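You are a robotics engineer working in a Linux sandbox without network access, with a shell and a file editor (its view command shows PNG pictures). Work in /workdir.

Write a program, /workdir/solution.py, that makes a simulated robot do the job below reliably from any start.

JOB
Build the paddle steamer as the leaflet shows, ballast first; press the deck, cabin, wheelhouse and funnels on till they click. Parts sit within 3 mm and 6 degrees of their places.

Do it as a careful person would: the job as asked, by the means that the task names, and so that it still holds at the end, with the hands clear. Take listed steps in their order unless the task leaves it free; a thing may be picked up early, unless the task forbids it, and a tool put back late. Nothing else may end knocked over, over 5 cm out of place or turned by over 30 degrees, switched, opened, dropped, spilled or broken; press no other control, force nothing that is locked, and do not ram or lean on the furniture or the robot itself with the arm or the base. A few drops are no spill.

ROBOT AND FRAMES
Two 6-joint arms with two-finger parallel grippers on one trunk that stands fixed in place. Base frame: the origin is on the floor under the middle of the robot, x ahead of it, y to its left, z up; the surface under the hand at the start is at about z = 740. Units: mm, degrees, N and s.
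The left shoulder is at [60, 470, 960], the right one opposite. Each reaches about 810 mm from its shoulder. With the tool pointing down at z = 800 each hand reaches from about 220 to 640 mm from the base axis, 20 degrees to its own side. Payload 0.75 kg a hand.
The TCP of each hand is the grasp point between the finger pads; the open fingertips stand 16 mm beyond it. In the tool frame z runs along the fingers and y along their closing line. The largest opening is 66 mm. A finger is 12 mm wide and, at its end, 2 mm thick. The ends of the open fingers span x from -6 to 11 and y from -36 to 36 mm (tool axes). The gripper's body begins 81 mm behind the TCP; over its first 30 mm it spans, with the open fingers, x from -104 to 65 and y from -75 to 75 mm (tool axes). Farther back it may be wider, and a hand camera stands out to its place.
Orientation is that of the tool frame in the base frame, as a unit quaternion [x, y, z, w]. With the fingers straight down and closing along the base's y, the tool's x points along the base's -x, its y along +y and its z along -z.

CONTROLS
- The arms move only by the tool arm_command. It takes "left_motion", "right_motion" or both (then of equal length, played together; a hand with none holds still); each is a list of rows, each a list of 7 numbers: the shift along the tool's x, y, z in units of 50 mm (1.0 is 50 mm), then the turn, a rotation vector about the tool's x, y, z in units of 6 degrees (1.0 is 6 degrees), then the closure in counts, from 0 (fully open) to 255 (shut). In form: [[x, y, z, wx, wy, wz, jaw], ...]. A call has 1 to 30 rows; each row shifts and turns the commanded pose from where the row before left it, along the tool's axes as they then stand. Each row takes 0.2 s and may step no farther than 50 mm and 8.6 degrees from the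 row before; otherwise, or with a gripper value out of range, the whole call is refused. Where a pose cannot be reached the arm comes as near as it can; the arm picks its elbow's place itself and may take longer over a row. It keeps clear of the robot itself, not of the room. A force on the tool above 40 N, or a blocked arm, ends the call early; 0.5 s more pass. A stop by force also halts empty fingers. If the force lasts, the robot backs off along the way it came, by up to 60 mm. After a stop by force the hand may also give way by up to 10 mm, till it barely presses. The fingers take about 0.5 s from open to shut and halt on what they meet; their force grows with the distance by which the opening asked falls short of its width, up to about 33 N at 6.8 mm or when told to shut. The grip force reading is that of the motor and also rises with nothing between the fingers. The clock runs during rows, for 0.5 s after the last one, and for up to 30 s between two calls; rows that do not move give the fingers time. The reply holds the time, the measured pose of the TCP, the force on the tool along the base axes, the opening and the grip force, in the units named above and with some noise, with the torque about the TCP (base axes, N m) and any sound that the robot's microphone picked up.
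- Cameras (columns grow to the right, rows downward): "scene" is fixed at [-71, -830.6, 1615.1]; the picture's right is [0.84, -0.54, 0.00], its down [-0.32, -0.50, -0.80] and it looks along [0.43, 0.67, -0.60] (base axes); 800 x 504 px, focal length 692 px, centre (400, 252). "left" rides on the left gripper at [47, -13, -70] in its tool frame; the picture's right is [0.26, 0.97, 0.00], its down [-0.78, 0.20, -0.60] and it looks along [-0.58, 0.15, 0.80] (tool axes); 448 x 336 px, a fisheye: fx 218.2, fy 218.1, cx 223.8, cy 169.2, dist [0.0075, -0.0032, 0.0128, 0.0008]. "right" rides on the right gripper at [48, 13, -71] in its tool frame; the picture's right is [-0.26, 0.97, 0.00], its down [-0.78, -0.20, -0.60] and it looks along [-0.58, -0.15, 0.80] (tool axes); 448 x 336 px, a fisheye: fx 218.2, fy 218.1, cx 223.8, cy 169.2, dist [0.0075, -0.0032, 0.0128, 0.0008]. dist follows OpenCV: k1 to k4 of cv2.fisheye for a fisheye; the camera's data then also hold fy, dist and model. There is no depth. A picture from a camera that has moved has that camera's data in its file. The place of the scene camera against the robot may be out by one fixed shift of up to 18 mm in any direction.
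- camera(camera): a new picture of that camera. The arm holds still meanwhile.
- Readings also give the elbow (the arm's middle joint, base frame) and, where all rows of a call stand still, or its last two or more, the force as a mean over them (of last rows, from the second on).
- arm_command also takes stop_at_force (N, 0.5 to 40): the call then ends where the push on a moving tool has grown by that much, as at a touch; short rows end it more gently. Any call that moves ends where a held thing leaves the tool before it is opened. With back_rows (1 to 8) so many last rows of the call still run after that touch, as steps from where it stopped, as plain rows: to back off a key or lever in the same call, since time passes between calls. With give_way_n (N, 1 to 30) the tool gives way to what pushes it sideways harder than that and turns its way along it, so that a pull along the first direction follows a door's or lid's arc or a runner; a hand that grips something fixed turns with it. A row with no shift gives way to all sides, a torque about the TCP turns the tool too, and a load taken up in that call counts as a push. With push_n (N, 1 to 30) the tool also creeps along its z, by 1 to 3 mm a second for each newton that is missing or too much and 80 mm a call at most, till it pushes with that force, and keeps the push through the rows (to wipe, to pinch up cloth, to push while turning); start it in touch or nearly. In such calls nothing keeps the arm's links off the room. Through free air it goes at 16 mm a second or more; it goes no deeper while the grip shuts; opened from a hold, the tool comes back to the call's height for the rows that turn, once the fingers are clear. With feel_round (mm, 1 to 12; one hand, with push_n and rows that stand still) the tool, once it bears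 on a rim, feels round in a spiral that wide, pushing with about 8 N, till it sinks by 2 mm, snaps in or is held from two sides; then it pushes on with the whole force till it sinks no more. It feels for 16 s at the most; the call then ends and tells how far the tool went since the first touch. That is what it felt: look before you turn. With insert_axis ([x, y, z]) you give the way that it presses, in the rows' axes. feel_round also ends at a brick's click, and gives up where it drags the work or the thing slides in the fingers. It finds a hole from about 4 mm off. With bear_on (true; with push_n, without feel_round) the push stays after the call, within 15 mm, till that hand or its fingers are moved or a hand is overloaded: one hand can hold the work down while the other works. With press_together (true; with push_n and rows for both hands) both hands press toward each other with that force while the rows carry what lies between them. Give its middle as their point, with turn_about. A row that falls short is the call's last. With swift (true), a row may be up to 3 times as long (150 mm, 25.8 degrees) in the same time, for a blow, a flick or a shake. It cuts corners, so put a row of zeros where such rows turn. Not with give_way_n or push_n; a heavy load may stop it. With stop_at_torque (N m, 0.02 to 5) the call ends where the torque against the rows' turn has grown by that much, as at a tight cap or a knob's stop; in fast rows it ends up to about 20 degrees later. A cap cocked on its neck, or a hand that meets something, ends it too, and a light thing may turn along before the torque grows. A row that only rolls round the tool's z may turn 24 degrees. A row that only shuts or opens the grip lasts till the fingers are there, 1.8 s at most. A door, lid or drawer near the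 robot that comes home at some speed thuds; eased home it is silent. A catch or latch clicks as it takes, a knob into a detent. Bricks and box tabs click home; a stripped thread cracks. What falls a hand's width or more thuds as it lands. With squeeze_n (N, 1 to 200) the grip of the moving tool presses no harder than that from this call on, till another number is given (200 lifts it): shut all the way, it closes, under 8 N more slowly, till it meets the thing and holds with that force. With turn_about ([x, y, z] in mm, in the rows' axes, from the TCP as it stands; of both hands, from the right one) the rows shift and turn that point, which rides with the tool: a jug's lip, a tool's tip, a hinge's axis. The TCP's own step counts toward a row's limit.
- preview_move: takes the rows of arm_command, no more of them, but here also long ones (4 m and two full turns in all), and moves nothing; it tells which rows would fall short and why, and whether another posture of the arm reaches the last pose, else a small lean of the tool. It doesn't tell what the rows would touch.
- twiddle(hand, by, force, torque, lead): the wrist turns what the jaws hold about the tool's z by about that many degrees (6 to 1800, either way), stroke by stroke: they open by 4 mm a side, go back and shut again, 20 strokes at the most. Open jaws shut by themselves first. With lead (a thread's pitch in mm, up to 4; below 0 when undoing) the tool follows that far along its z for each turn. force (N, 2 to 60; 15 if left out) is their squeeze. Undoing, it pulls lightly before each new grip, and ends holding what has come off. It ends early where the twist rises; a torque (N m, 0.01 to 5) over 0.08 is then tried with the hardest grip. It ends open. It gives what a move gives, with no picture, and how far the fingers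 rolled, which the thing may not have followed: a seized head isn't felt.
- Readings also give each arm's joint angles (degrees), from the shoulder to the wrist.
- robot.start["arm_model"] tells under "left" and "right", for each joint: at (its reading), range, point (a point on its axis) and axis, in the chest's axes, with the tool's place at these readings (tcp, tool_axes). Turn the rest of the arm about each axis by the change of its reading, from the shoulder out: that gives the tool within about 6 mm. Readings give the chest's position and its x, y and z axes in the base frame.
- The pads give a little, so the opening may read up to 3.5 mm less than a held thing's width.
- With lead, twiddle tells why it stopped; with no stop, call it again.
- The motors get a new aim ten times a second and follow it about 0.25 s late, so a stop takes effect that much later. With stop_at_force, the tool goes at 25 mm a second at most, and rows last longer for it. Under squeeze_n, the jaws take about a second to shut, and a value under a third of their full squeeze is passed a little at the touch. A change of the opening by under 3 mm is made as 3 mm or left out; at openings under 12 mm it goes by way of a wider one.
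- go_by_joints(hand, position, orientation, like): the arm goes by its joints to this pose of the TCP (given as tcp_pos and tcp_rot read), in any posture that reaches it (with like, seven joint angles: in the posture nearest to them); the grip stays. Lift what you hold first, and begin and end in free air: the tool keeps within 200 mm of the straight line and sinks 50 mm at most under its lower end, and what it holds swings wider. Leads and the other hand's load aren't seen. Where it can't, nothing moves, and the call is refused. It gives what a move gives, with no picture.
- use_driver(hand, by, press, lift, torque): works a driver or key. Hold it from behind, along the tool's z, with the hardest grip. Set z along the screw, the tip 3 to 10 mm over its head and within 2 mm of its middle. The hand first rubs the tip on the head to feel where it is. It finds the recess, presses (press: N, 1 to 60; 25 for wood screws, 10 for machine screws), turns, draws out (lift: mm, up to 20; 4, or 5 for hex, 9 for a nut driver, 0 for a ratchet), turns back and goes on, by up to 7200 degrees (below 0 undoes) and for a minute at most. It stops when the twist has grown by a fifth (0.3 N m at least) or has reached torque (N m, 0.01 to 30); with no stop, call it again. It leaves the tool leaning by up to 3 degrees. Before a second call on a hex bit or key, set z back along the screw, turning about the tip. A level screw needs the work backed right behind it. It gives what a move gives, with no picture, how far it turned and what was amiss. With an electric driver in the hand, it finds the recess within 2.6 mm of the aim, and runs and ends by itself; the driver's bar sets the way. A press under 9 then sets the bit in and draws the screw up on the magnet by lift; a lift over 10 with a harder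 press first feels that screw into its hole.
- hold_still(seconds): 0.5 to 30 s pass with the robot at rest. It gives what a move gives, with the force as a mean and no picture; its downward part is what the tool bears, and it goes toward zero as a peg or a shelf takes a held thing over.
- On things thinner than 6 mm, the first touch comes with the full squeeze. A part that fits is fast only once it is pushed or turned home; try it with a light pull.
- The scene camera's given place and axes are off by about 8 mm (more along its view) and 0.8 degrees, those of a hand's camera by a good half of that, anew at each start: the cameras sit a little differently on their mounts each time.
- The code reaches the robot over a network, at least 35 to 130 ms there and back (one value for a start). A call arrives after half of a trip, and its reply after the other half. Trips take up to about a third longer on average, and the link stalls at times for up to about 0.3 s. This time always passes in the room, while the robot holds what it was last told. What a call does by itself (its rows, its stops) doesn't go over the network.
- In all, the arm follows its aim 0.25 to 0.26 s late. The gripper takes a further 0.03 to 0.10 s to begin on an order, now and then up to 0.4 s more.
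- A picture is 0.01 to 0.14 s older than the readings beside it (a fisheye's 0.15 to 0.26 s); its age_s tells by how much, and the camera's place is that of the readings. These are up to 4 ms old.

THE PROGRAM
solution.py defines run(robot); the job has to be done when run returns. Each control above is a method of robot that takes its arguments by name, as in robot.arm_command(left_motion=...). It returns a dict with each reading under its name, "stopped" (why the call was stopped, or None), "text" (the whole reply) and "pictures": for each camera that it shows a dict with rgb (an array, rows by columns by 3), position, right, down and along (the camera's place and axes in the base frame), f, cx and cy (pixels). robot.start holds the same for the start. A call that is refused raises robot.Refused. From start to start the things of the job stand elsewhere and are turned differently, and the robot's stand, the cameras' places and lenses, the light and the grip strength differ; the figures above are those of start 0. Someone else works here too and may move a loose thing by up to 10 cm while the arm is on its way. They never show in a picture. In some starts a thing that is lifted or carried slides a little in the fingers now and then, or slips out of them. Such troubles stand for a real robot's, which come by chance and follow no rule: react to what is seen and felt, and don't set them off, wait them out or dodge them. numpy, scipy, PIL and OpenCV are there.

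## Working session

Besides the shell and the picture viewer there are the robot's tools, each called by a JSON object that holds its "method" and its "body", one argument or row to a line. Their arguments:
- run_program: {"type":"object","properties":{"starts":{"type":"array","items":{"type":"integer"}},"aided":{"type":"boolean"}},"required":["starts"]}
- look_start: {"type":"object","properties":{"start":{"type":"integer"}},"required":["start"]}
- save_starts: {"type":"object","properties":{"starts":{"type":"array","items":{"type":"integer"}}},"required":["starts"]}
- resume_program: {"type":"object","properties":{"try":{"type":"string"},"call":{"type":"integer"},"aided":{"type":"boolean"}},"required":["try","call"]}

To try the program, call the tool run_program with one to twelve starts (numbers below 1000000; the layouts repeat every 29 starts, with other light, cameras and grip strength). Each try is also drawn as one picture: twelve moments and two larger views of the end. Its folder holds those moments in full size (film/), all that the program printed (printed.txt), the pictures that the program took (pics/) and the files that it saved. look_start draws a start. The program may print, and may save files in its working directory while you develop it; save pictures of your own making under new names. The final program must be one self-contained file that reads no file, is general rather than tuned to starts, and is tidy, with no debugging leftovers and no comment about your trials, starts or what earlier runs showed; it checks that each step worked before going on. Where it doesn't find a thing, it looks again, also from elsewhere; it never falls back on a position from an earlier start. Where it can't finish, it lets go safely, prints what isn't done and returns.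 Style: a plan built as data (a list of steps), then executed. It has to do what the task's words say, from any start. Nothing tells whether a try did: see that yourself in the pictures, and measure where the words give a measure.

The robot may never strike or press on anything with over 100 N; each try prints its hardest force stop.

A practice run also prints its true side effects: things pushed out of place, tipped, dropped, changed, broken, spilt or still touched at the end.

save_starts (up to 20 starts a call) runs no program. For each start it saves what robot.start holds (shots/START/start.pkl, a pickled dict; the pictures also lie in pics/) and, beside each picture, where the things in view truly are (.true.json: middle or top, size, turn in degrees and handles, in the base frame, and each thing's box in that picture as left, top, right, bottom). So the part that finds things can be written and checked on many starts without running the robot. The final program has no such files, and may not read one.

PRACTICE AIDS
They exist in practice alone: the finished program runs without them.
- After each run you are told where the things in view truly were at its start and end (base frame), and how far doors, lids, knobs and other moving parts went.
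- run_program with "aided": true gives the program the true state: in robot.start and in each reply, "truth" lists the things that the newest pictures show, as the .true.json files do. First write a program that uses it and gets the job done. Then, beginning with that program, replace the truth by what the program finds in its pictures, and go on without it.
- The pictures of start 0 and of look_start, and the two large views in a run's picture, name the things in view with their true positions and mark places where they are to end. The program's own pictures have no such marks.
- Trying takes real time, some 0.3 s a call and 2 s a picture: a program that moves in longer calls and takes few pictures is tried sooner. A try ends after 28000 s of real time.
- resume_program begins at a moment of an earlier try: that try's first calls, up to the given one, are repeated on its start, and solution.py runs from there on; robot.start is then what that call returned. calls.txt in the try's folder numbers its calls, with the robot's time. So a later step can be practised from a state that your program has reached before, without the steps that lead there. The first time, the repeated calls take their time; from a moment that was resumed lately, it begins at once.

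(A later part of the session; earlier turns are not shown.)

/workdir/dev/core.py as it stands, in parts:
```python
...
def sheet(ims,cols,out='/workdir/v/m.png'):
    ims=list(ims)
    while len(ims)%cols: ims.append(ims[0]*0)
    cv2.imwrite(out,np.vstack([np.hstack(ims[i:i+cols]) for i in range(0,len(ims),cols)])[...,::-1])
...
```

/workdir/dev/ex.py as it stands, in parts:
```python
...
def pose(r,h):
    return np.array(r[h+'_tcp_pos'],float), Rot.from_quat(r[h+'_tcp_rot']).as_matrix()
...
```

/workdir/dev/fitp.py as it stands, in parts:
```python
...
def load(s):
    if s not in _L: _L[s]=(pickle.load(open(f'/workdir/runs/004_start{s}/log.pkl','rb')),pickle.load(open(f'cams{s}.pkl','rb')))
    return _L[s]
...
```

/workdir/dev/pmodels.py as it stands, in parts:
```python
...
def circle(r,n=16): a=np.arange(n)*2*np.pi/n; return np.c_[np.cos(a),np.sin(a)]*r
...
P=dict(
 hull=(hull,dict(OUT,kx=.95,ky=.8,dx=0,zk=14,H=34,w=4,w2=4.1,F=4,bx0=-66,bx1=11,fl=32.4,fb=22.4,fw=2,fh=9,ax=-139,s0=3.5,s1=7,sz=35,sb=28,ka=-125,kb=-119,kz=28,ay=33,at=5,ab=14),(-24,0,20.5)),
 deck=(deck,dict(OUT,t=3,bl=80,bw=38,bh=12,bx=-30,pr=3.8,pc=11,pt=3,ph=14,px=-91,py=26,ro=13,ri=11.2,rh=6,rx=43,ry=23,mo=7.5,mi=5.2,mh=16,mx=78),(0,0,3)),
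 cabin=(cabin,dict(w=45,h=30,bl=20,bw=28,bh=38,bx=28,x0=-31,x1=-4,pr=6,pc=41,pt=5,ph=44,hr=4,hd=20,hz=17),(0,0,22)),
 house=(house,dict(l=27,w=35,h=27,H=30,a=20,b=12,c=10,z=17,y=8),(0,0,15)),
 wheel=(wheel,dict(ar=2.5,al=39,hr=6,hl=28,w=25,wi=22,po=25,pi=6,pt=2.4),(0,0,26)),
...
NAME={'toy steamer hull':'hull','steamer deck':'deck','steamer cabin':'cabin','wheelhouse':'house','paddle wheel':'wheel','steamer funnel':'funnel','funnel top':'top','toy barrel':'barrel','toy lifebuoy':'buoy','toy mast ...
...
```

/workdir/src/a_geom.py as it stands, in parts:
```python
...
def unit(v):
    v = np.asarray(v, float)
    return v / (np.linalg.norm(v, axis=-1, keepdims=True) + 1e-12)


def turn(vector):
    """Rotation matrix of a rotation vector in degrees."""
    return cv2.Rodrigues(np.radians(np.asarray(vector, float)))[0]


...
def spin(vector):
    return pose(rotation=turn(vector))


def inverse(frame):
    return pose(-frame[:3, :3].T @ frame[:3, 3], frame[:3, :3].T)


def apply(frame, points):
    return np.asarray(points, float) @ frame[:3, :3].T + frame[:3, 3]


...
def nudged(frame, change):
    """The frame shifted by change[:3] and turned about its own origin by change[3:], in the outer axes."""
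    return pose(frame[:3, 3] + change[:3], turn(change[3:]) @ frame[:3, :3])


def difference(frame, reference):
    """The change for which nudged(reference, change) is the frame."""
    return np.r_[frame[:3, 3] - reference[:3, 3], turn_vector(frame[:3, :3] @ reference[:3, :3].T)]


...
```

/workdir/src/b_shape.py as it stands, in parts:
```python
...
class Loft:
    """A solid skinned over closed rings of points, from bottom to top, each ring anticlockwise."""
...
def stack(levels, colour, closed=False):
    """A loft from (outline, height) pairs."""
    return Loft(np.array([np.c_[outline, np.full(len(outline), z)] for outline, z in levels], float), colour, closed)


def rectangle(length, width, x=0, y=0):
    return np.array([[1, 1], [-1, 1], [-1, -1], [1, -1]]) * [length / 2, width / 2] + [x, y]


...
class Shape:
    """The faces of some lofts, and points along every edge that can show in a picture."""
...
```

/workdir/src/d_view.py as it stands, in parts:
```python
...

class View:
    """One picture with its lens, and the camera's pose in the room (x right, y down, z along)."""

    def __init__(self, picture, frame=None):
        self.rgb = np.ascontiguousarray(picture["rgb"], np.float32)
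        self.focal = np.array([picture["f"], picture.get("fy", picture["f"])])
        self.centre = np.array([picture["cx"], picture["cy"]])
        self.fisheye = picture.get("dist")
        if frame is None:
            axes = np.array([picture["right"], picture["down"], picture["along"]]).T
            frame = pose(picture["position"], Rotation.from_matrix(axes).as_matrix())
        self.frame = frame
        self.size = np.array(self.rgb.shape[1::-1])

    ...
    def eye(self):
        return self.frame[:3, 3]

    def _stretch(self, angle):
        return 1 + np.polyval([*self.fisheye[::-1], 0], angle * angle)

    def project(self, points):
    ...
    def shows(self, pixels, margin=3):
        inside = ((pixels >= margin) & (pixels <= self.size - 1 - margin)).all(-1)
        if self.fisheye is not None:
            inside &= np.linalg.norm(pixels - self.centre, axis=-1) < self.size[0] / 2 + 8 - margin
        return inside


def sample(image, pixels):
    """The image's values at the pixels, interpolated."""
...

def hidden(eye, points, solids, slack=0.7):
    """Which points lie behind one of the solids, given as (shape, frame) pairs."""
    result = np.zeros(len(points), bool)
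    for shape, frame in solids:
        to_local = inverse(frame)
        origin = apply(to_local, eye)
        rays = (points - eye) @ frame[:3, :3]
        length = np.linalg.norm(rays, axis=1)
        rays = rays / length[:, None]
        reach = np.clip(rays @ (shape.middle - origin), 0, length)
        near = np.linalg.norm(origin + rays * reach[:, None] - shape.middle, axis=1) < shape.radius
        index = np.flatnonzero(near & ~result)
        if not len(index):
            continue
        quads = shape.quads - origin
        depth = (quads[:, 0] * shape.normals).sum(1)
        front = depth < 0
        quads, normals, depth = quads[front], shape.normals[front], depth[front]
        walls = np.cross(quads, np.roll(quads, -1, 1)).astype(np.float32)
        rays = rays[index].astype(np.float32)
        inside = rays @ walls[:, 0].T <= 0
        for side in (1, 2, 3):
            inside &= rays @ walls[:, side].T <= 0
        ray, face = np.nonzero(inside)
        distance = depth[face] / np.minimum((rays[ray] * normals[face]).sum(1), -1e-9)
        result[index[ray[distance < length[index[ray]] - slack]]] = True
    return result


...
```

```bash
cd /workdir; python3 - <<'EOF'
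s=open('src/d_view.py').read()
head=s[:s.index('def hidden(')]
head=head.replace('''class View:
    """One picture with its lens, and the camera's pose in the room (x right, y down, z along)."""

    def __init__(self, picture, frame=None):
        self.rgb = np.ascontiguousarray(picture["rgb"], np.float32)
''','''# The ranges of hue, saturation and value in which each paint shows.
PAINTS = {
    "red": ((-25, 15), (0.25, 2), (0.08, 2)),
    "orange": ((14, 35), (0.52, 2), (0.3, 2)),
    "brown": ((18, 42), (0.56, 2), (0.1, 0.55)),
    "tan": ((27, 54), (0.12, 0.85), (0.15, 2)),
    "yellow": ((42.5, 75), (0.6, 2), (0.15, 2)),
    "green": ((105, 163), (0.24, 2), (0.12, 2)),
    "teal": ((164, 195), (0.25, 2), (0.1, 2)),
    "blue": ((194, 232), (0.34, 2), (0.12, 2)),
    "glass": ((140, 225), (0.12, 2), (0.08, 2)),
    "white": (None, (-1, 0.25), (0.3, 2)),
    "steel": (None, (-1, 0.2), (0.2, 2)),
    "black": (None, (-1, 2), (-1, 0.2)),
    "finger": (None, (-1, 2), (-1, 0.3)),
}
WOOD = np.array([1.135, 1, 0.76])


def white_balance(picture):
    """Gains that give the table's wood its usual colour."""
    rgb = np.asarray(picture["rgb"], np.float32)
    hue, saturation, value = cv2.split(cv2.cvtColor(rgb / 255, cv2.COLOR_RGB2HSV))
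    wood = rgb[(abs(hue - 40) < 18) & (abs(saturation - 0.34) < 0.2) & (abs(value - 0.66) < 0.3)]
    return WOOD / np.median(wood / wood[:, 1:2], 0) if len(wood) > 3000 else np.ones(3)


class View:
    """One picture with its lens, and the camera's pose in the room (x right, y down, z along)."""

    def __init__(self, picture, frame=None, gains=1):
        self.rgb = np.ascontiguousarray(picture["rgb"] * gains, np.float32)
        self.hsv = cv2.split(cv2.cvtColor(cv2.GaussianBlur(self.rgb, (3, 3), 0.7) / 255, cv2.COLOR_RGB2HSV))
        self.maps = {}
        self.fingers = []
''')
head=head.replace('''    def _stretch(self''','''    def like(self, paint):
        """For each pixel, how well it matches the paint (0 to 1)."""
        if paint not in self.maps:
            hues, *ranges = PAINTS[paint]
            inside = [np.minimum(c - low, high - c) / 0.1 for c, (low, high) in zip(self.hsv[1:], ranges)]
            if hues:
                inside.append(((hues[1] - hues[0]) / 2 - abs((self.hsv[0] - sum(hues) / 2 + 180) % 360 - 180)) / 6)
            self.maps[paint] = np.clip(0.5 + np.min(inside, 0), 0, 1)
        return self.maps[paint]

    def likeness(self, pixels, paints):
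        """How well each row of pixels matches its own paint."""
        result = np.zeros(pixels.shape[:-1])
        for paint in set(paints) - {""}:
            result[paints == paint] = sample(self.like(paint), pixels[paints == paint])
        return result

    def _stretch(self''')
tail='''def cast(eye, rays, solids):
    """Where unit rays first meet one of the solids, given as (shape, frame): distance, paint and normal."""
    distance, paints, normals = np.full(len(rays), np.inf), np.full(len(rays), "", "U6"), np.zeros((len(rays), 3))
    for shape, frame in solids:
        origin, local = apply(inverse(frame), eye), rays @ frame[:3, :3]
        reach = np.maximum(local @ (shape.middle - origin), 0)
        index = np.flatnonzero(np.linalg.norm(origin + local * reach[:, None] - shape.middle, axis=1) < shape.radius)
        if not len(index):
            continue
        depth = ((shape.quads[:, 0] - origin) * shape.normals).sum(1)
        front = np.flatnonzero(depth < 0)
        quads = shape.quads[front] - origin
        walls = np.cross(quads, np.roll(quads, -1, 1)).astype(np.float32)
        near = local[index].astype(np.float32)
        inside = near @ walls[:, 0].T <= 0
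        for side in (1, 2, 3):
            inside &= near @ walls[:, side].T <= 0
        ray, face = np.nonzero(inside)
        ray, face = index[ray], front[face]
        hit = depth[face] / np.minimum((local[ray] * shape.normals[face]).sum(1), -1e-9)
        np.minimum.at(distance, ray, hit)
        first = hit == distance[ray]
        paints[ray[first]] = shape.colours[face[first]]
        normals[ray[first]] = shape.normals[face[first]] @ frame[:3, :3].T
    return distance, paints, normals


class Edges:
    """Points on the visible edges of a shape, and the steps in the picture that may belong to them."""

    def __init__(self, view, shape, frame, others=(), limit=500):
        self.view = view
        rays = unit(shape.points - apply(inverse(frame), view.eye))
        facing = -np.einsum("nij,nj->ni", shape.normals[shape.sides], rays)
        usable = np.where(shape.sharp, facing.max(1) > 0.06, (facing > 0).sum(1) == 1)
        index = np.flatnonzero(usable & view.shows(view.project(apply(frame, shape.points))))
        stride = max(1.0, len(index) / limit)
        index = index[(np.arange(int(len(index) / stride)) * stride).astype(int)]
        face = shape.sides[index, facing[index].argmax(1)]
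        steps = shape.steps[index] * stride
        across = unit(np.cross(steps, rays[index]))
        across *= np.sign((across * (shape.points[index] - shape.quads[face].mean(1))).sum(1, keepdims=True))

        points = apply(frame, shape.points[index])
        beside = points + 0.2 * across @ frame[:3, :3].T - view.eye
        distance, behind, normals = cast(view.eye, unit(beside), [(shape, frame), *others, *view.fingers])
        beyond = distance - np.linalg.norm(beside, axis=1)
        own_normals = shape.normals[face] @ frame[:3, :3].T
        same = behind == shape.colours[face]
        flush = same & (beyond < 1) & ((normals * own_normals).sum(1) > 0.95)
        keep = (beyond > -1) & ~flush
        brighter = own_normals[:, 2] - normals[:, 2]
        self.index, self.points = index[keep], shape.points[index[keep]]
        self.paints, self.behind, self.same = shape.colours[face[keep]], behind[keep], same[keep]
        self.brighter = np.where(same & (abs(brighter) > 0.5), np.sign(brighter), 0)[keep]
        self.mirror = (self.paints == "steel") & (own_normals[keep, 2] < 0.7)

        points = points[keep]
        self.pixels = view.project(points)
        slope = (view.project(points[:, None] + 0.1 * np.eye(3)) - self.pixels[:, None]) / 0.1
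        along = np.einsum("ni,nij->nj", steps[keep] @ frame[:3, :3].T, slope)
        normals = unit(along[:, ::-1] * [1, -1])
        pull = np.einsum("nij,nj->ni", slope, normals)
        sign = np.sign(((across[keep] @ frame[:3, :3].T) * pull).sum(1, keepdims=True))
        self.normals, self.pull = normals * sign, pull * sign      # outward; pixels per mm along them
        self.lengths = np.minimum(np.linalg.norm(along, axis=1), 6)

    def search(self, reach, keep=4):
        """Finds the best steps along each normal: their offsets in pixels and their strengths (0 to 1)."""
        offsets = np.arange(-reach - 1.5, reach + 1.6, 0.5)
        line = self.pixels[:, None] + offsets[:, None] * self.normals[:, None]
        aside = (self.normals[:, ::-1] * [1, -1])[:, None]
        colour = sum(sample(self.view.rgb, line + k * aside) for k in (-1.2, 0, 1.2)) / 3
        change = colour[:, 3:] + colour[:, 2:-1] - colour[:, 1:-2] - colour[:, :-3]
        level = 40 + (colour[:, 3:] + colour[:, :-3]).mean(2) / 2
        steep = np.linalg.norm(change, axis=2)
        before, here, after = steep[:, :-2], steep[:, 1:-1], steep[:, 2:]
        contrast = np.where((here >= before) & (here > after), here / level[:, 1:-1], 0)
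        place = offsets[2:-3] + 0.25 + 0.25 * np.clip((after - before) / (2 * here - before - after + 1e-6), -1, 1)

        spots = self.pixels[:, None] + place[..., None] * self.normals[:, None]
        inner = self.view.likeness(spots - 1.7 * self.normals[:, None], self.paints)
        outer = self.view.likeness(spots + 1.7 * self.normals[:, None], self.paints)
        fitting = (0.1 + 0.9 * inner) * np.where(self.same[:, None], 0.2 + 0.8 * outer, 1 - 0.75 * outer)
        fitting[self.mirror] = 0.6
        fitting[self.brighter[:, None] * change[:, 1:-1].sum(2) > 0] *= 0.1
        strengths = fitting * contrast ** 2 / (contrast ** 2 + 0.2 ** 2)
        best = np.argsort(-strengths, axis=1)[:, :keep]
        self.offsets, self.strengths = np.take_along_axis(place, best, 1), np.take_along_axis(strengths, best, 1)
        return self

    def match(self, motion, spread):
        """Shares each point, moved by so many pixels, out among its steps: the mean miss and its weight."""
        misses = self.offsets - motion[:, None]
        fits = self.strengths / (1 + (misses / spread) ** 2 / 3) ** 3
        total = fits.sum(1)
        return (fits * misses).sum(1) / (total + 1e-9), total * self.strengths.max(1) ** 0.5 / (total + 0.2)
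'''
open('src/d_view.py','w').write(head+tail)
EOF
cat > dev/viz.py <<'EOF'
from core import *
def things(l): return l['truth'] if isinstance(l['truth'],list) else l['truth']['things']
def draw(view,items,sc=2,others=(),gamma=.8,col=(255,0,255),img=None):
    im=img if img is not None else cv2.resize((255*(view.rgb.clip(0,255)/255)**gamma).astype('u1'),None,fx=sc,fy=sc,interpolation=cv2.INTER_CUBIC)
    for sh,T in items:
        e=Edges(view,sh,T,[b for b in [*items,*others] if b[1] is not T],3000)
        for p in (e.pixels+.5)*sc-.5: cv2.circle(im,(int(round(p[0])),int(round(p[1]))),0 if sc<3 else 1,col,-1)
    return im
def zoom(v,items,centre,half,n=400,others=(),gamma=.8,text=''):
    z=unit(np.array(centre)-v.eye); r=unit(np.cross(v.frame[:3,1],z)); d=np.cross(z,r)
    dist=np.linalg.norm(np.array(centre)-v.eye)
    w=View(dict(rgb=np.zeros((n,n,3)),f=n/2/half*dist,cx=n/2,cy=n/2),pose(v.eye,np.c_[r,d,z])); w.fingers=v.fingers
    g=np.stack(np.meshgrid(np.arange(n),np.arange(n)),-1); uv=v.project(v.eye+w.rays(g)*100).astype('f4')
    im=cv2.remap(v.rgb,uv,None,cv2.INTER_CUBIC); im=(255*(im.clip(0,255)/255)**gamma).astype('u1')
    for k,(sh,T) in enumerate(items):
        e=Edges(w,sh,T,[b for b in [*items,*others] if b[1] is not T],3000)
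        for p in e.pixels: cv2.rectangle(im,(int(round(p[0]-.5)),int(round(p[1]-.5))),(int(round(p[0]+.5)),int(round(p[1]+.5))),(255,0,255) if k==0 else (0,255,255),-1)
    cv2.putText(im,text,(3,14),0,.5,(255,255,0)); return im
EOF
cat > dev/fitfinger.py <<'EOF'
from viz import *
import ex
# rows: z, x_lo, x_hi, y_in, y_out
S0=np.array([[-72,-34,15,9,34],[-56,-34,15,9,33],[-52,-32,22,8.5,32],[-45,-29,25,8,30],[-39,-27,23,7,27],[-34,-25,16,6.5,24],[-10,-15,10,3.5,13],[16,-5,4,0,1.5]],float)
def lofts(S,gap):
    out=[]
    for s in (1,-1):
        rings=np.array([[(xh,s*(gap/2+yo),z),(xl,s*(gap/2+yo),z),(xl,s*(gap/2+yi),z),(xh,s*(gap/2+yi),z)][::s] for z,xl,xh,yi,yo in S])
        out.append(Loft(rings,'finger'))
    return out
cams=[]
for run in ('005_start3','005_start18','006_start3','006_start12','006_start18','006_start7'):
    L=[l for l in pickle.load(open(f'/workdir/runs/{run}/log.pkl','rb')) if l['tag']=='jaw']
    for h in ex.SIDE:
        D=[]
        for l in [l for l in L if l['cam']==h][:6]:
            v=View(l['pic']); v.frame=inverse(pose(*ex.pose(l['read'],h)))@v.frame; D.append((v,l['read'][h+'_finger_gap']))
        cams.append(dict(D=D,x=np.zeros(6),F=D[0][0].frame.copy(),tag=run+h))
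S=S0.copy(); free=np.ones(S.shape,bool); free[-1,0]=free[0,0]=free[-2,0]=False; keys=np.argwhere(free)
corn=lambda S,g:np.vstack([l.rings.reshape(-1,3) for l in lofts(S,g)])
for reach,spread in [(25,10),(20,8),(15,6),(12,5),(10,4),(8,3),(6,2),(6,2),(4,1.5),(4,1.5),(3,1),(3,1),(3,.8)]:
    dC=[]
    for i,j in keys: S2=S.copy(); S2[i,j]+=1; dC.append(corn(S2,0)-corn(S,0))
    dC=np.array(dC); n=len(keys)
    for c in cams:
        c['E']=[]
        for v,g in c['D']:
            v.frame=nudged(c['F'],c['x']); sh=Shape(lofts(S,g),1.); e=Edges(v,sh,np.eye(4),(),900).search(reach)
            dP=dC[:,sh.ends[e.index,0]]*(1-sh.fraction[e.index])[:,None]+dC[:,sh.ends[e.index,1]]*sh.fraction[e.index][:,None]
            c['E'].append((e,np.c_[-e.pull,-np.radians(np.cross(e.points-v.eye,e.pull)),np.einsum('pni,ni->np',dP,e.pull)]))
        c['d']=np.zeros(6)
    dp=np.zeros(n)
    for it in range(4):
        A=np.eye(n)/3**2; b=-A@((S-S0)[free]+dp)
        for c in cams:
            H=np.zeros((n+6,n+6)); g=np.zeros(n+6); q=[]
            for e,J in c['E']:
                m,w=e.match(J@np.r_[c['d'],dp],spread); w=w*~e.same; q.append(w[~e.same].mean()); w=w*e.lengths/spread**2/40; H+=J.T@(J*w[:,None]); g+=J.T@(w*m)
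            pr=np.diag(1/np.array([2.5,2.5,2.5,.3,.3,.3])**2); H[:6,:6]+=pr; g[:6]-=pr@(c['x']+c['d']); c['q']=np.mean(q)
            K=np.linalg.inv(H[:6,:6]); A+=H[6:,6:]-H[6:,:6]@K@H[:6,6:]; b+=g[6:]-H[6:,:6]@K@g[:6]; c['s']=(K,H[:6,6:],g[:6])
        st=np.linalg.solve(A,b); dp+=st
        for c in cams: K,B,g=c['s']; c['d']+=K@(g-B@st)
    S[free]+=dp
    for c in cams: c['x']=c['x']+c['d']
print(S)
for c in cams: print(c['tag'],c['x'],round(c['q'],2))
print(np.mean([c['x'] for c in cams],0))
pickle.dump((S,{c['tag']:nudged(c['F'],c['x']) for c in cams}),open('finger.pkl','wb'))
sheet([draw(v,[(Shape(lofts(S,g),.5),np.eye(4))],2,gamma=.5) for v,g in (cams[8]['D'][0],cams[8]['D'][4],cams[9]['D'][2],cams[9]['D'][5])],2)
EOF
cd dev; export OMP_NUM_THREADS=1 OPENBLAS_NUM_THREADS=1; time python3 fitfinger.py
```

```text
[[-72.   -22.53  16.     8.08  27.22]
 [-58.7  -21.96  16.13   7.97  27.1 ]
 [-55.55 -28.58  21.95   7.62  26.92]
 [-50.17 -29.    24.69   6.97  26.36]
 [-45.22 -26.69  24.17   6.34  25.89]
 [-35.11 -22.9   15.89   5.25  24.64]
 [-10.   -13.89  10.8    2.75  13.92]
 [ 16.    -3.96   5.87  -0.08   1.73]]
005_start3left [-2.1  -3.76 -2.51  0.43  0.52  0.08] 0.73
005_start3right [-4.69 -7.45  0.87  0.12  0.22 -0.26] 0.75
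005_start18left [-3.78  2.1   0.94 -0.35 -0.21 -0.29] 0.75
005_start18right [-4.79 -0.05  0.69 -0.13 -0.34 -0.26] 0.72
006_start3left [-1.99 -3.9  -2.45  0.43  0.48  0.04] 0.74
006_start3right [-4.62 -7.98  0.99  0.2   0.27 -0.29] 0.75
006_start12left [-0.95 -0.95 -5.61 -0.36  0.4   0.19] 0.73
006_start12right [-2.73 -0.58  1.47  0.08 -0.14  0.02] 0.78
006_start18left [-3.41  2.29  1.21 -0.33 -0.28 -0.16] 0.77
006_start18right [-5.05 -0.15  0.83 -0.04 -0.26 -0.13] 0.74
006_start7left [ 4.37 -0.25 -2.96 -0.05 -0.13 -0.01] 0.75
006_start7right [ 4.06  3.46 -7.54  0.42  0.05 -0.29] 0.68
[-2.14 -1.44 -1.17  0.03  0.05 -0.11]
real	0m11.217s
user	0m10.221s
sys	0m0.666s
```

View /workdir/v/m.png

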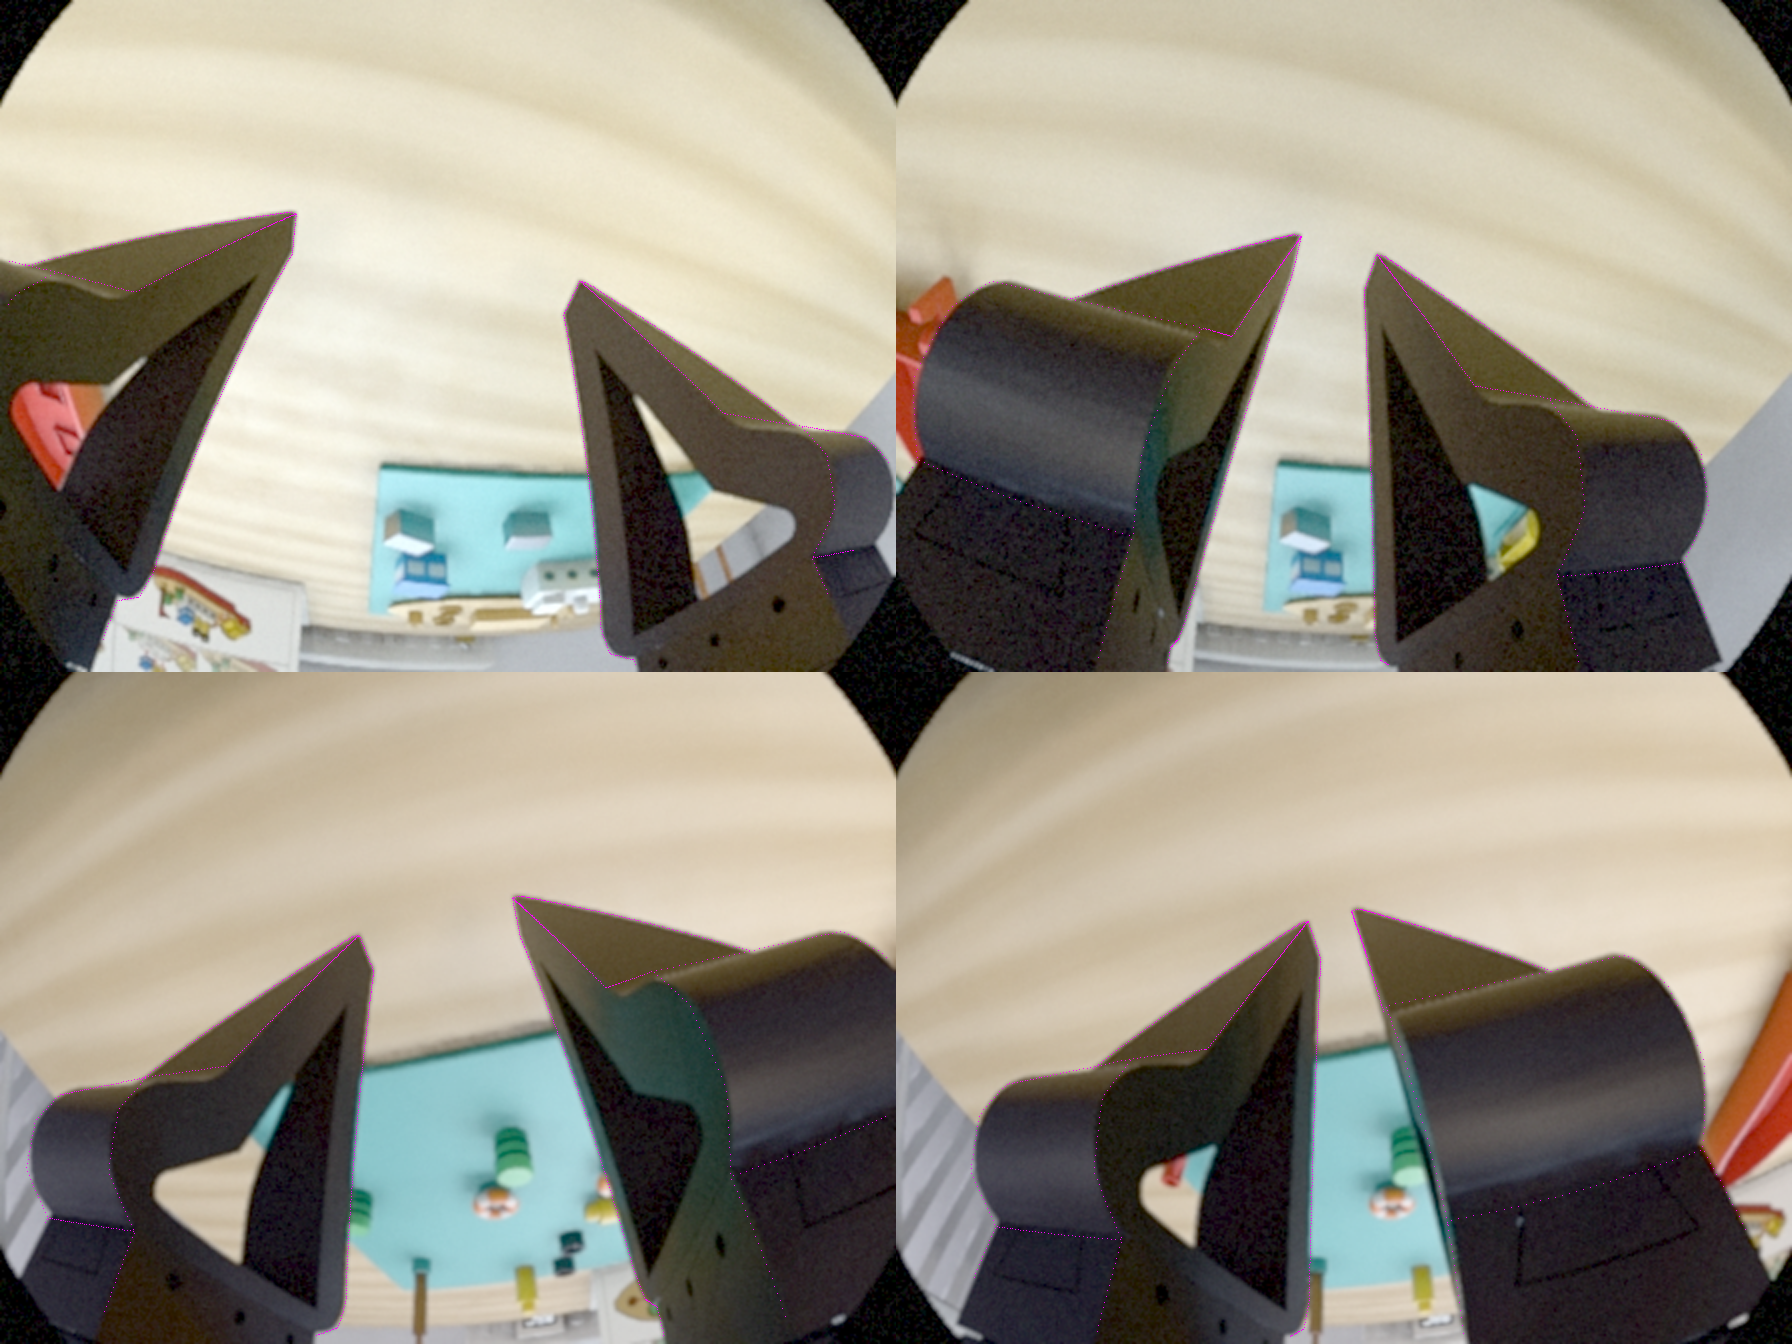

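```bash
cd /workdir; cat > src/e_fit.py <<'EOF'
def sighting(view, solids, frame, doubt, schedule, others=(), limit=500):
    """Fits a rigid group of (shape, place) pairs to one picture; see fit."""
    return fit([view], solids, frame, doubt, schedule, others, limit, wobble=None)
EOF
rm src/e_fit.py; cd dev; export OMP_NUM_THREADS=1 OPENBLAS_NUM_THREADS=1; cat > gauge.py <<'EOF'
from viz import *
import ex
S,_=pickle.load(open('finger.pkl','rb'))
def lofts(S,gap):
    return [Loft(np.array([[(xh,s*(gap/2+yo),z),(xl,s*(gap/2+yo),z),(xl,s*(gap/2+yi),z),(xh,s*(gap/2+yi),z)][::s] for z,xl,xh,yi,yo in S]),'finger') for s in (1,-1)]
sh=Shape(lofts(S,66),1.); out=[]
for s in range(29):
    st=pickle.load(open(f'/workdir/shots/{s}/start.pkl','rb'))
    for h in ex.SIDE:
        v=View(st['pictures'][h]); F=inverse(pose(*ex.pose(st,h)))@v.frame; x=np.zeros(6)
        for reach,spread in [(30,12),(20,8),(15,6),(10,4),(6,2),(4,1.5),(3,1),(3,.8)]:
            v.frame=nudged(F,x); e=Edges(v,sh,np.eye(4),(),900).search(reach); J=-np.c_[e.pull,np.radians(np.cross(e.points-v.eye,e.pull))]; d=np.zeros(6)
            for it in range(4):
                m,w=e.match(J@d,spread); w=w*~e.same; q=w[~e.same].mean(); w=w*e.lengths/spread**2/20; pr=np.diag(1/np.array([4,4,4,.4,.4,.4])**2)
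                d+=np.linalg.solve(J.T@(J*w[:,None])+pr,J.T@(w*m)-pr@(x+d))
            x+=d
        out.append([*x,q,*F[:3,3],*white_balance(st['pictures'][h])])
o=np.array(out); print(o.mean(0),o.std(0),o.min(0),o.max(0),sep='\n'); print(o[::2].mean(0),o[1::2].mean(0))
EOF
python3 gauge.py
```

```text
[ -2.61  -0.28   0.68  -0.05  -0.05  -0.01   0.73  48.06   0.07 -71.75   0.96   1.     1.06]
[ 3.8   2.9   4.9   0.27  0.21  0.21  0.05  0.6  12.7   0.41  0.03  0.    0.06]
[ -9.21  -7.4  -11.36  -0.72  -0.53  -0.46   0.62  46.22 -13.57 -72.37   0.9    1.     0.87]
[  9.36   5.5   11.91   0.49   0.37   0.47   0.81  49.22  13.55 -69.62   1.07   1.     1.18]
[ -2.05  -0.28   0.3   -0.18   0.01   0.     0.73  48.03 -12.62 -71.69   0.96   1.     1.05] [ -3.16  -0.28   1.07   0.08  -0.1   -0.03   0.74  48.08  12.75 -71.82   0.96   1.     1.06]
```

```bash
cd /workdir; cat > src/e_fit.py <<'EOF'
# Schedules of (search reach, expected miss), both in pixels.
NEAR = ((4, 1.5), (3, 0.8))
MEDIUM = ((10, 4), (6, 2), *NEAR)
FAR = ((26, 10), (18, 7), (14, 5), *MEDIUM)


def doubt(shift, tilt, axes=None):
    """Covariance of a pose: deviations in mm and degrees, one for all three axes or one each."""
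    scale = np.kron(np.eye(2), np.eye(3) if axes is None else axes) * np.r_[np.ones(3) * shift, np.ones(3) * tilt]
    return scale @ scale.T


def lever(offset):
    """Turns a small change of pose about one point into the same change about a point at that offset."""
    result = np.eye(6)
    result[:3, 3:] = np.radians(np.cross(np.eye(3), offset)).T
    return result


@dataclass
class Fit:
    frame: np.ndarray
    covariance: np.ndarray
    evidence: np.ndarray    # what the pictures alone tell, as an information matrix
    quality: float          # the share of the expected edges that the pictures bear out
    length: float           # of the expected edges, in pixels


def fit(views, solids, guess, prior, schedule, others=(), wobble=None, limit=500, start=None):
    """Moves a rigid group of (shape, place) pairs till its edges lie on those in the pictures.

    prior is the covariance of the guess; wobble that of each camera's own pose, if it is uncertain.
    """
    frame = guess if start is None else start
    offsets = np.zeros((len(views), 6))
    belief = np.linalg.inv(prior)
    for reach, spread in schedule:
        found = []
        for view, offset in zip(views, offsets):
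            seen = nudged(frame, offset)
            placed = [(shape, seen @ place) for shape, place in solids]
            found.append([])
            for solid in placed:
                edges = Edges(view, *solid, [*others, *(other for other in placed if other is not solid)], limit)
                if len(edges.points):
                    arms = apply(solid[1], edges.points) - seen[:3, 3]
                    found[-1].append((edges.search(reach), np.c_[edges.pull, np.radians(np.cross(arms, edges.pull))]))
        change, before = np.zeros(6), offsets.copy()
        for _ in range(4):
            evidence, pull, support, length, terms = np.zeros((6, 6)), np.zeros(6), 0, 1e-6, []
            for view, groups, offset, old in zip(views, found, offsets, before):
                normal, right = np.zeros((6, 6)), np.zeros(6)
                for edges, slopes in groups:
                    misses, weights = edges.match(slopes @ (change + offset - old), spread)
                    counts = edges.lengths * np.where(edges.same, 0.4, 1)
                    support, length = support + counts @ weights, length + counts.sum()
                    weights = weights * edges.lengths / (8 * spread ** 2)
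                    normal += slopes.T @ (slopes * weights[:, None])
                    right += slopes.T @ (weights * misses)
                arm = lever(frame[:3, 3] - view.eye)
                slack = np.zeros((6, 6)) if wobble is None else arm @ wobble @ arm.T
                damp = np.linalg.inv(np.eye(6) + normal @ slack)
                terms.append((slack, damp @ (right + normal @ offset), damp @ normal))
                evidence, pull = evidence + terms[-1][2], pull + terms[-1][1]
            step = np.linalg.solve(evidence + belief, pull - belief @ (difference(frame, guess) + change))
            change += step
            offsets = np.array([slack @ (right - normal @ step) for slack, right, normal in terms])
        frame = nudged(frame, change)
    return Fit(frame, np.linalg.inv(evidence + belief), evidence, support / length, length)
EOF
cd dev; python3 - <<'EOF'
import re
s=open('pmodels.py').read()
s=s.replace("'pane'","'glass'")
open('pmodels.py','w').write(s)
EOF
cat > fitp.py <<'EOF'
from pmodels import *
from viz import *
import ex
SH={n:shape(n) for n in P}
MATS={18:[('matR',540,-280,-90),('matL',612,401,-86)],3:[('matR',540,-280,-90),('matL',649,375,-90)],12:[('matR',540,-380,-90),('matL',620,265,-90)],7:[('matR',540,-330,-90),('matL',625,336,-84)]}
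FS,MOUNT=pickle.load(open('/workdir/dev/finger.pkl','rb'))
def fingers(gap): return Shape([Loft(np.array([[(xh+.5,s*(gap/2+yo+.5),z),(xl-.5,s*(gap/2+yo+.5),z),(xl-.5,s*(gap/2+yi-.4),z),(xh+.5,s*(gap/2+yi-.4),z)][::s] for z,xl,xh,yi,yo in FS]),'finger') for s in (1,-1)],9)
F66=fingers(66)
def world(l,s):
    W=[(n,pose((x,y,740),turn(Z*a))) for n,x,y,a in MATS[s]]
    for t in things(l):
        n=NAME.get(t['name'])
        if n is None or n.startswith('mat'): continue
        if t['tilt']<4: W.append((n,pose(t['centre'],turn(Z*t['yaw']))@pose(-np.array(P[n][2],float))))
        elif n in('funnel','barrel'): W.append((n+'*',pose(t['centre'])))
    return W
RANGE=dict(hull=(1,16),ballast=(16,21),wheel=(21,26),top=(26,31),buoy=(31,36),barrel=(36,41),mast=(41,48),pennant=(48,53),deck=(53,65),cabin=(65,70),house=(70,75),funnel=(75,80))
_L={}
def load(s):
    if s not in _L: _L[s]=(pickle.load(open(f'/workdir/runs/004_start{s}/log.pkl','rb')),pickle.load(open(f'cams{s}.pkl','rb')))
    return _L[s]
def data(n,starts=(18,12,3),every=False):
    D=[]
    for s in starts:
        L,C=load(s); gains={h:white_balance([l for l in L if l['cam']==h][0]['pic']) for h in ex.SIDE}
        for i in (range(1,80) if every else range(*RANGE[n])):
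            if C[i][2]<.36: continue
            h=L[i]['cam']; v=View(L[i]['pic'],C[i][0],gains[h]); W=world(L[i],s); v.fingers=[(F66,v.frame@inverse(MOUNT[f'006_start{s}{h}']))]
            bl=[(SH[m],U) for m,U in W if m in SH and not m.startswith('mat')]
            for m,T in W:
                if m.rstrip('*')!=n or np.linalg.norm(T[:3,3]-v.eye)>(200 if n in('hull','deck') else 150): continue
                o=[b for b in bl if b[1] is not T]
                if m!=n: G=[T@spin(Z*a)@spin(Y*90)@pose(-np.array(P[n][2],float)) for a in range(0,360,20)]
                elif n in('buoy','wheel'): G=[T@pose(P[n][2])@spin((Z if n=='buoy' else Y)*a)@pose(-np.array(P[n][2],float)) for a in range(0,90 if n=='buoy' else 45,11)]
                else: G=[T]
                f=max((fit([v],[(SH[n],np.eye(4))],g,doubt(3,2),MEDIUM,o,limit=200) for g in G),key=lambda f:f.quality)
                if f.length>120 and f.quality>.3: D.append(dict(v=v,T=f.frame,T0=f.frame.copy(),tag=f'{s}:{i}',bl=o))
    return D
def fitparams(n,D,fixed=(),sched=((5,2),(4,1.5),(3,1),(3,.7),(3,.7),(2,.6),(2,.5)),sig=2.,pp=(3,3,3,1,1,1.5)):
    par=P[n][1]; keys=[k for k in par if k not in fixed]; p0=np.array([par[k] for k in keys],float); p=p0.copy()
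    corners=lambda p:np.vstack([l.rings.reshape(-1,3) for l in lofts(n,**dict(zip(keys,p)))])
    sc=np.array([.02 if k in('kx','ky') else 1 for k in keys])
    for reach,spread in sched:
        par.update(dict(zip(keys,map(float,p)))); sh=shape(n); c0=corners(p)
        dC=np.array([(corners(p+1e-3*np.eye(len(p))[j])-c0)/1e-3 for j in range(len(p))])
        dP=dC[:,sh.ends[:,0]]*(1-sh.fraction)[:,None]+dC[:,sh.ends[:,1]]*sh.fraction[:,None]
        for d in D:
            v,T=d['v'],d['T']; e=Edges(v,sh,T,d['bl'],1200).search(reach)
            J=np.c_[e.pull,np.radians(np.cross(apply(T,e.points)-T[:3,3],e.pull)),np.einsum('pni,ni->np',dP[:,e.index],e.pull@T[:3,:3])]
            d.update(J=J,e=e,x=np.zeros(6),Ts=T.copy())
        dp=np.zeros(len(p))
        for it in range(6):
            A=np.diag(1/(sig*sc)**2); b=-A@(p+dp-p0)
            for d in D:
                e=d['e']; m,w=e.match(d['J']@np.r_[d['x'],dp],spread); d['q']=(w*e.lengths).sum()/e.lengths.sum(); d['m']=m; d['w']=w
                w=w*e.lengths/spread**2/8; H=d['J'].T@(d['J']*w[:,None]); g=d['J'].T@(w*m)
                pr=np.diag(1/np.array(pp,float)**2); H[:6,:6]+=pr; g[:6]-=pr@difference(nudged(d['Ts'],d['x']),d['T0'])
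                K=np.linalg.inv(H[:6,:6]); A+=H[6:,6:]-H[6:,:6]@K@H[:6,6:]; b+=g[6:]-H[6:,:6]@K@g[:6]; d['s']=(K,H[:6,6:],g[:6])
            st=np.linalg.solve(A,b); dp+=st
            for d in D: K,B,g=d['s']; d['x']+=K@(g-B@st)
        p+=dp
        for d in D: d['T']=nudged(d['Ts'],d['x'])
    par.update(dict(zip(keys,map(float,p)))); sd=np.sqrt(np.diag(np.linalg.inv(A)))
    print(n,len(D),'q',round(np.mean([d['q'] for d in D]),3),' '.join(f'{k}={x:.2f}'+(f'(±{s:.1f})' if s>.15 else '') for k,x,s in zip(keys,p,sd)))
    SH[n]=shape(n)
def save(): json.dump({k:v[1] for k,v in P.items()},open('/workdir/dev/params.json','w'))
FIXED=dict(hull=('w2',),mast=('z0',),funnel=('H','d'),house=('H',),cabin=('ph',),top=('H',),ballast=())
if __name__=='__main__':
    ims=[]
    for n in sys.argv[1:]:
        D=data(n,every=True); fitparams(n,D,fixed=FIXED.get(n,())); D.sort(key=lambda d:-d['e'].lengths.sum()); D=D[:max(4,len(D)//2)]
        for d in (D[::max(1,len(D)//4)]*4)[:4]:
            sh=SH[n]; c=apply(d['T'],sh.middle); ims.append(zoom(d['v'],[(sh,d['T'])],c,sh.radius*.95,420,text=d['tag']))
    save(); sheet(ims,4)
EOF
cp params.json params0.json; export OMP_NUM_THREADS=1 OPENBLAS_NUM_THREADS=1; time python3 fitp.py hull deck cabin
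```

```text
hull 36 q 0.526 y0=7.01 x1=89.99(±0.2) y1=23.57(±0.2) x2=68.87(±0.3) y2=36.12 x3=44.95(±0.3) y3=43.53 x4=18.93(±0.4) kx=0.96 ky=0.85 dx=0.01(±1.8) zk=23.24(±0.4) H=34.20 w=3.53 F=2.37 bx0=-63.54 bx1=9.21 fl=34.32 fb=24.23 fw=-0.52 fh=8.19 ax=-141.09 s0=3.81 s1=7.10 sz=34.91(±0.3) sb=26.99 ka=-127.17 kb=-121.19 kz=27.10 ay=33.09 at=5.66 ab=13.07(±0.2)
deck 31 q 0.566 y0=7.03 x1=89.88(±0.3) y1=23.66(±0.3) x2=68.90(±0.4) y2=36.00(±0.2) x3=45.05(±0.4) y3=43.55 x4=18.74(±0.6) t=0.07 bl=80.29 bw=38.38 bh=16.10 bx=-23.90 pr=4.33 pc=14.71(±0.3) pt=3.25(±0.8) ph=16.21(±0.7) px=-88.25 py=24.03 ro=12.57 ri=12.45 rh=6.58 rx=43.77 ry=22.01 mo=8.21 mi=6.46 mh=16.61 mx=77.98
cabin 10 q 0.483 w=45.55 h=29.23 bl=20.30 bw=28.37 bh=38.44 bx=28.31 x0=-31.21 x1=-4.00 pr=6.38 pc=42.17(±0.2) pt=5.14 hr=4.46 hd=22.16 hz=13.82
real	0m10.103s
user	0m9.267s
sys	0m0.768s
```

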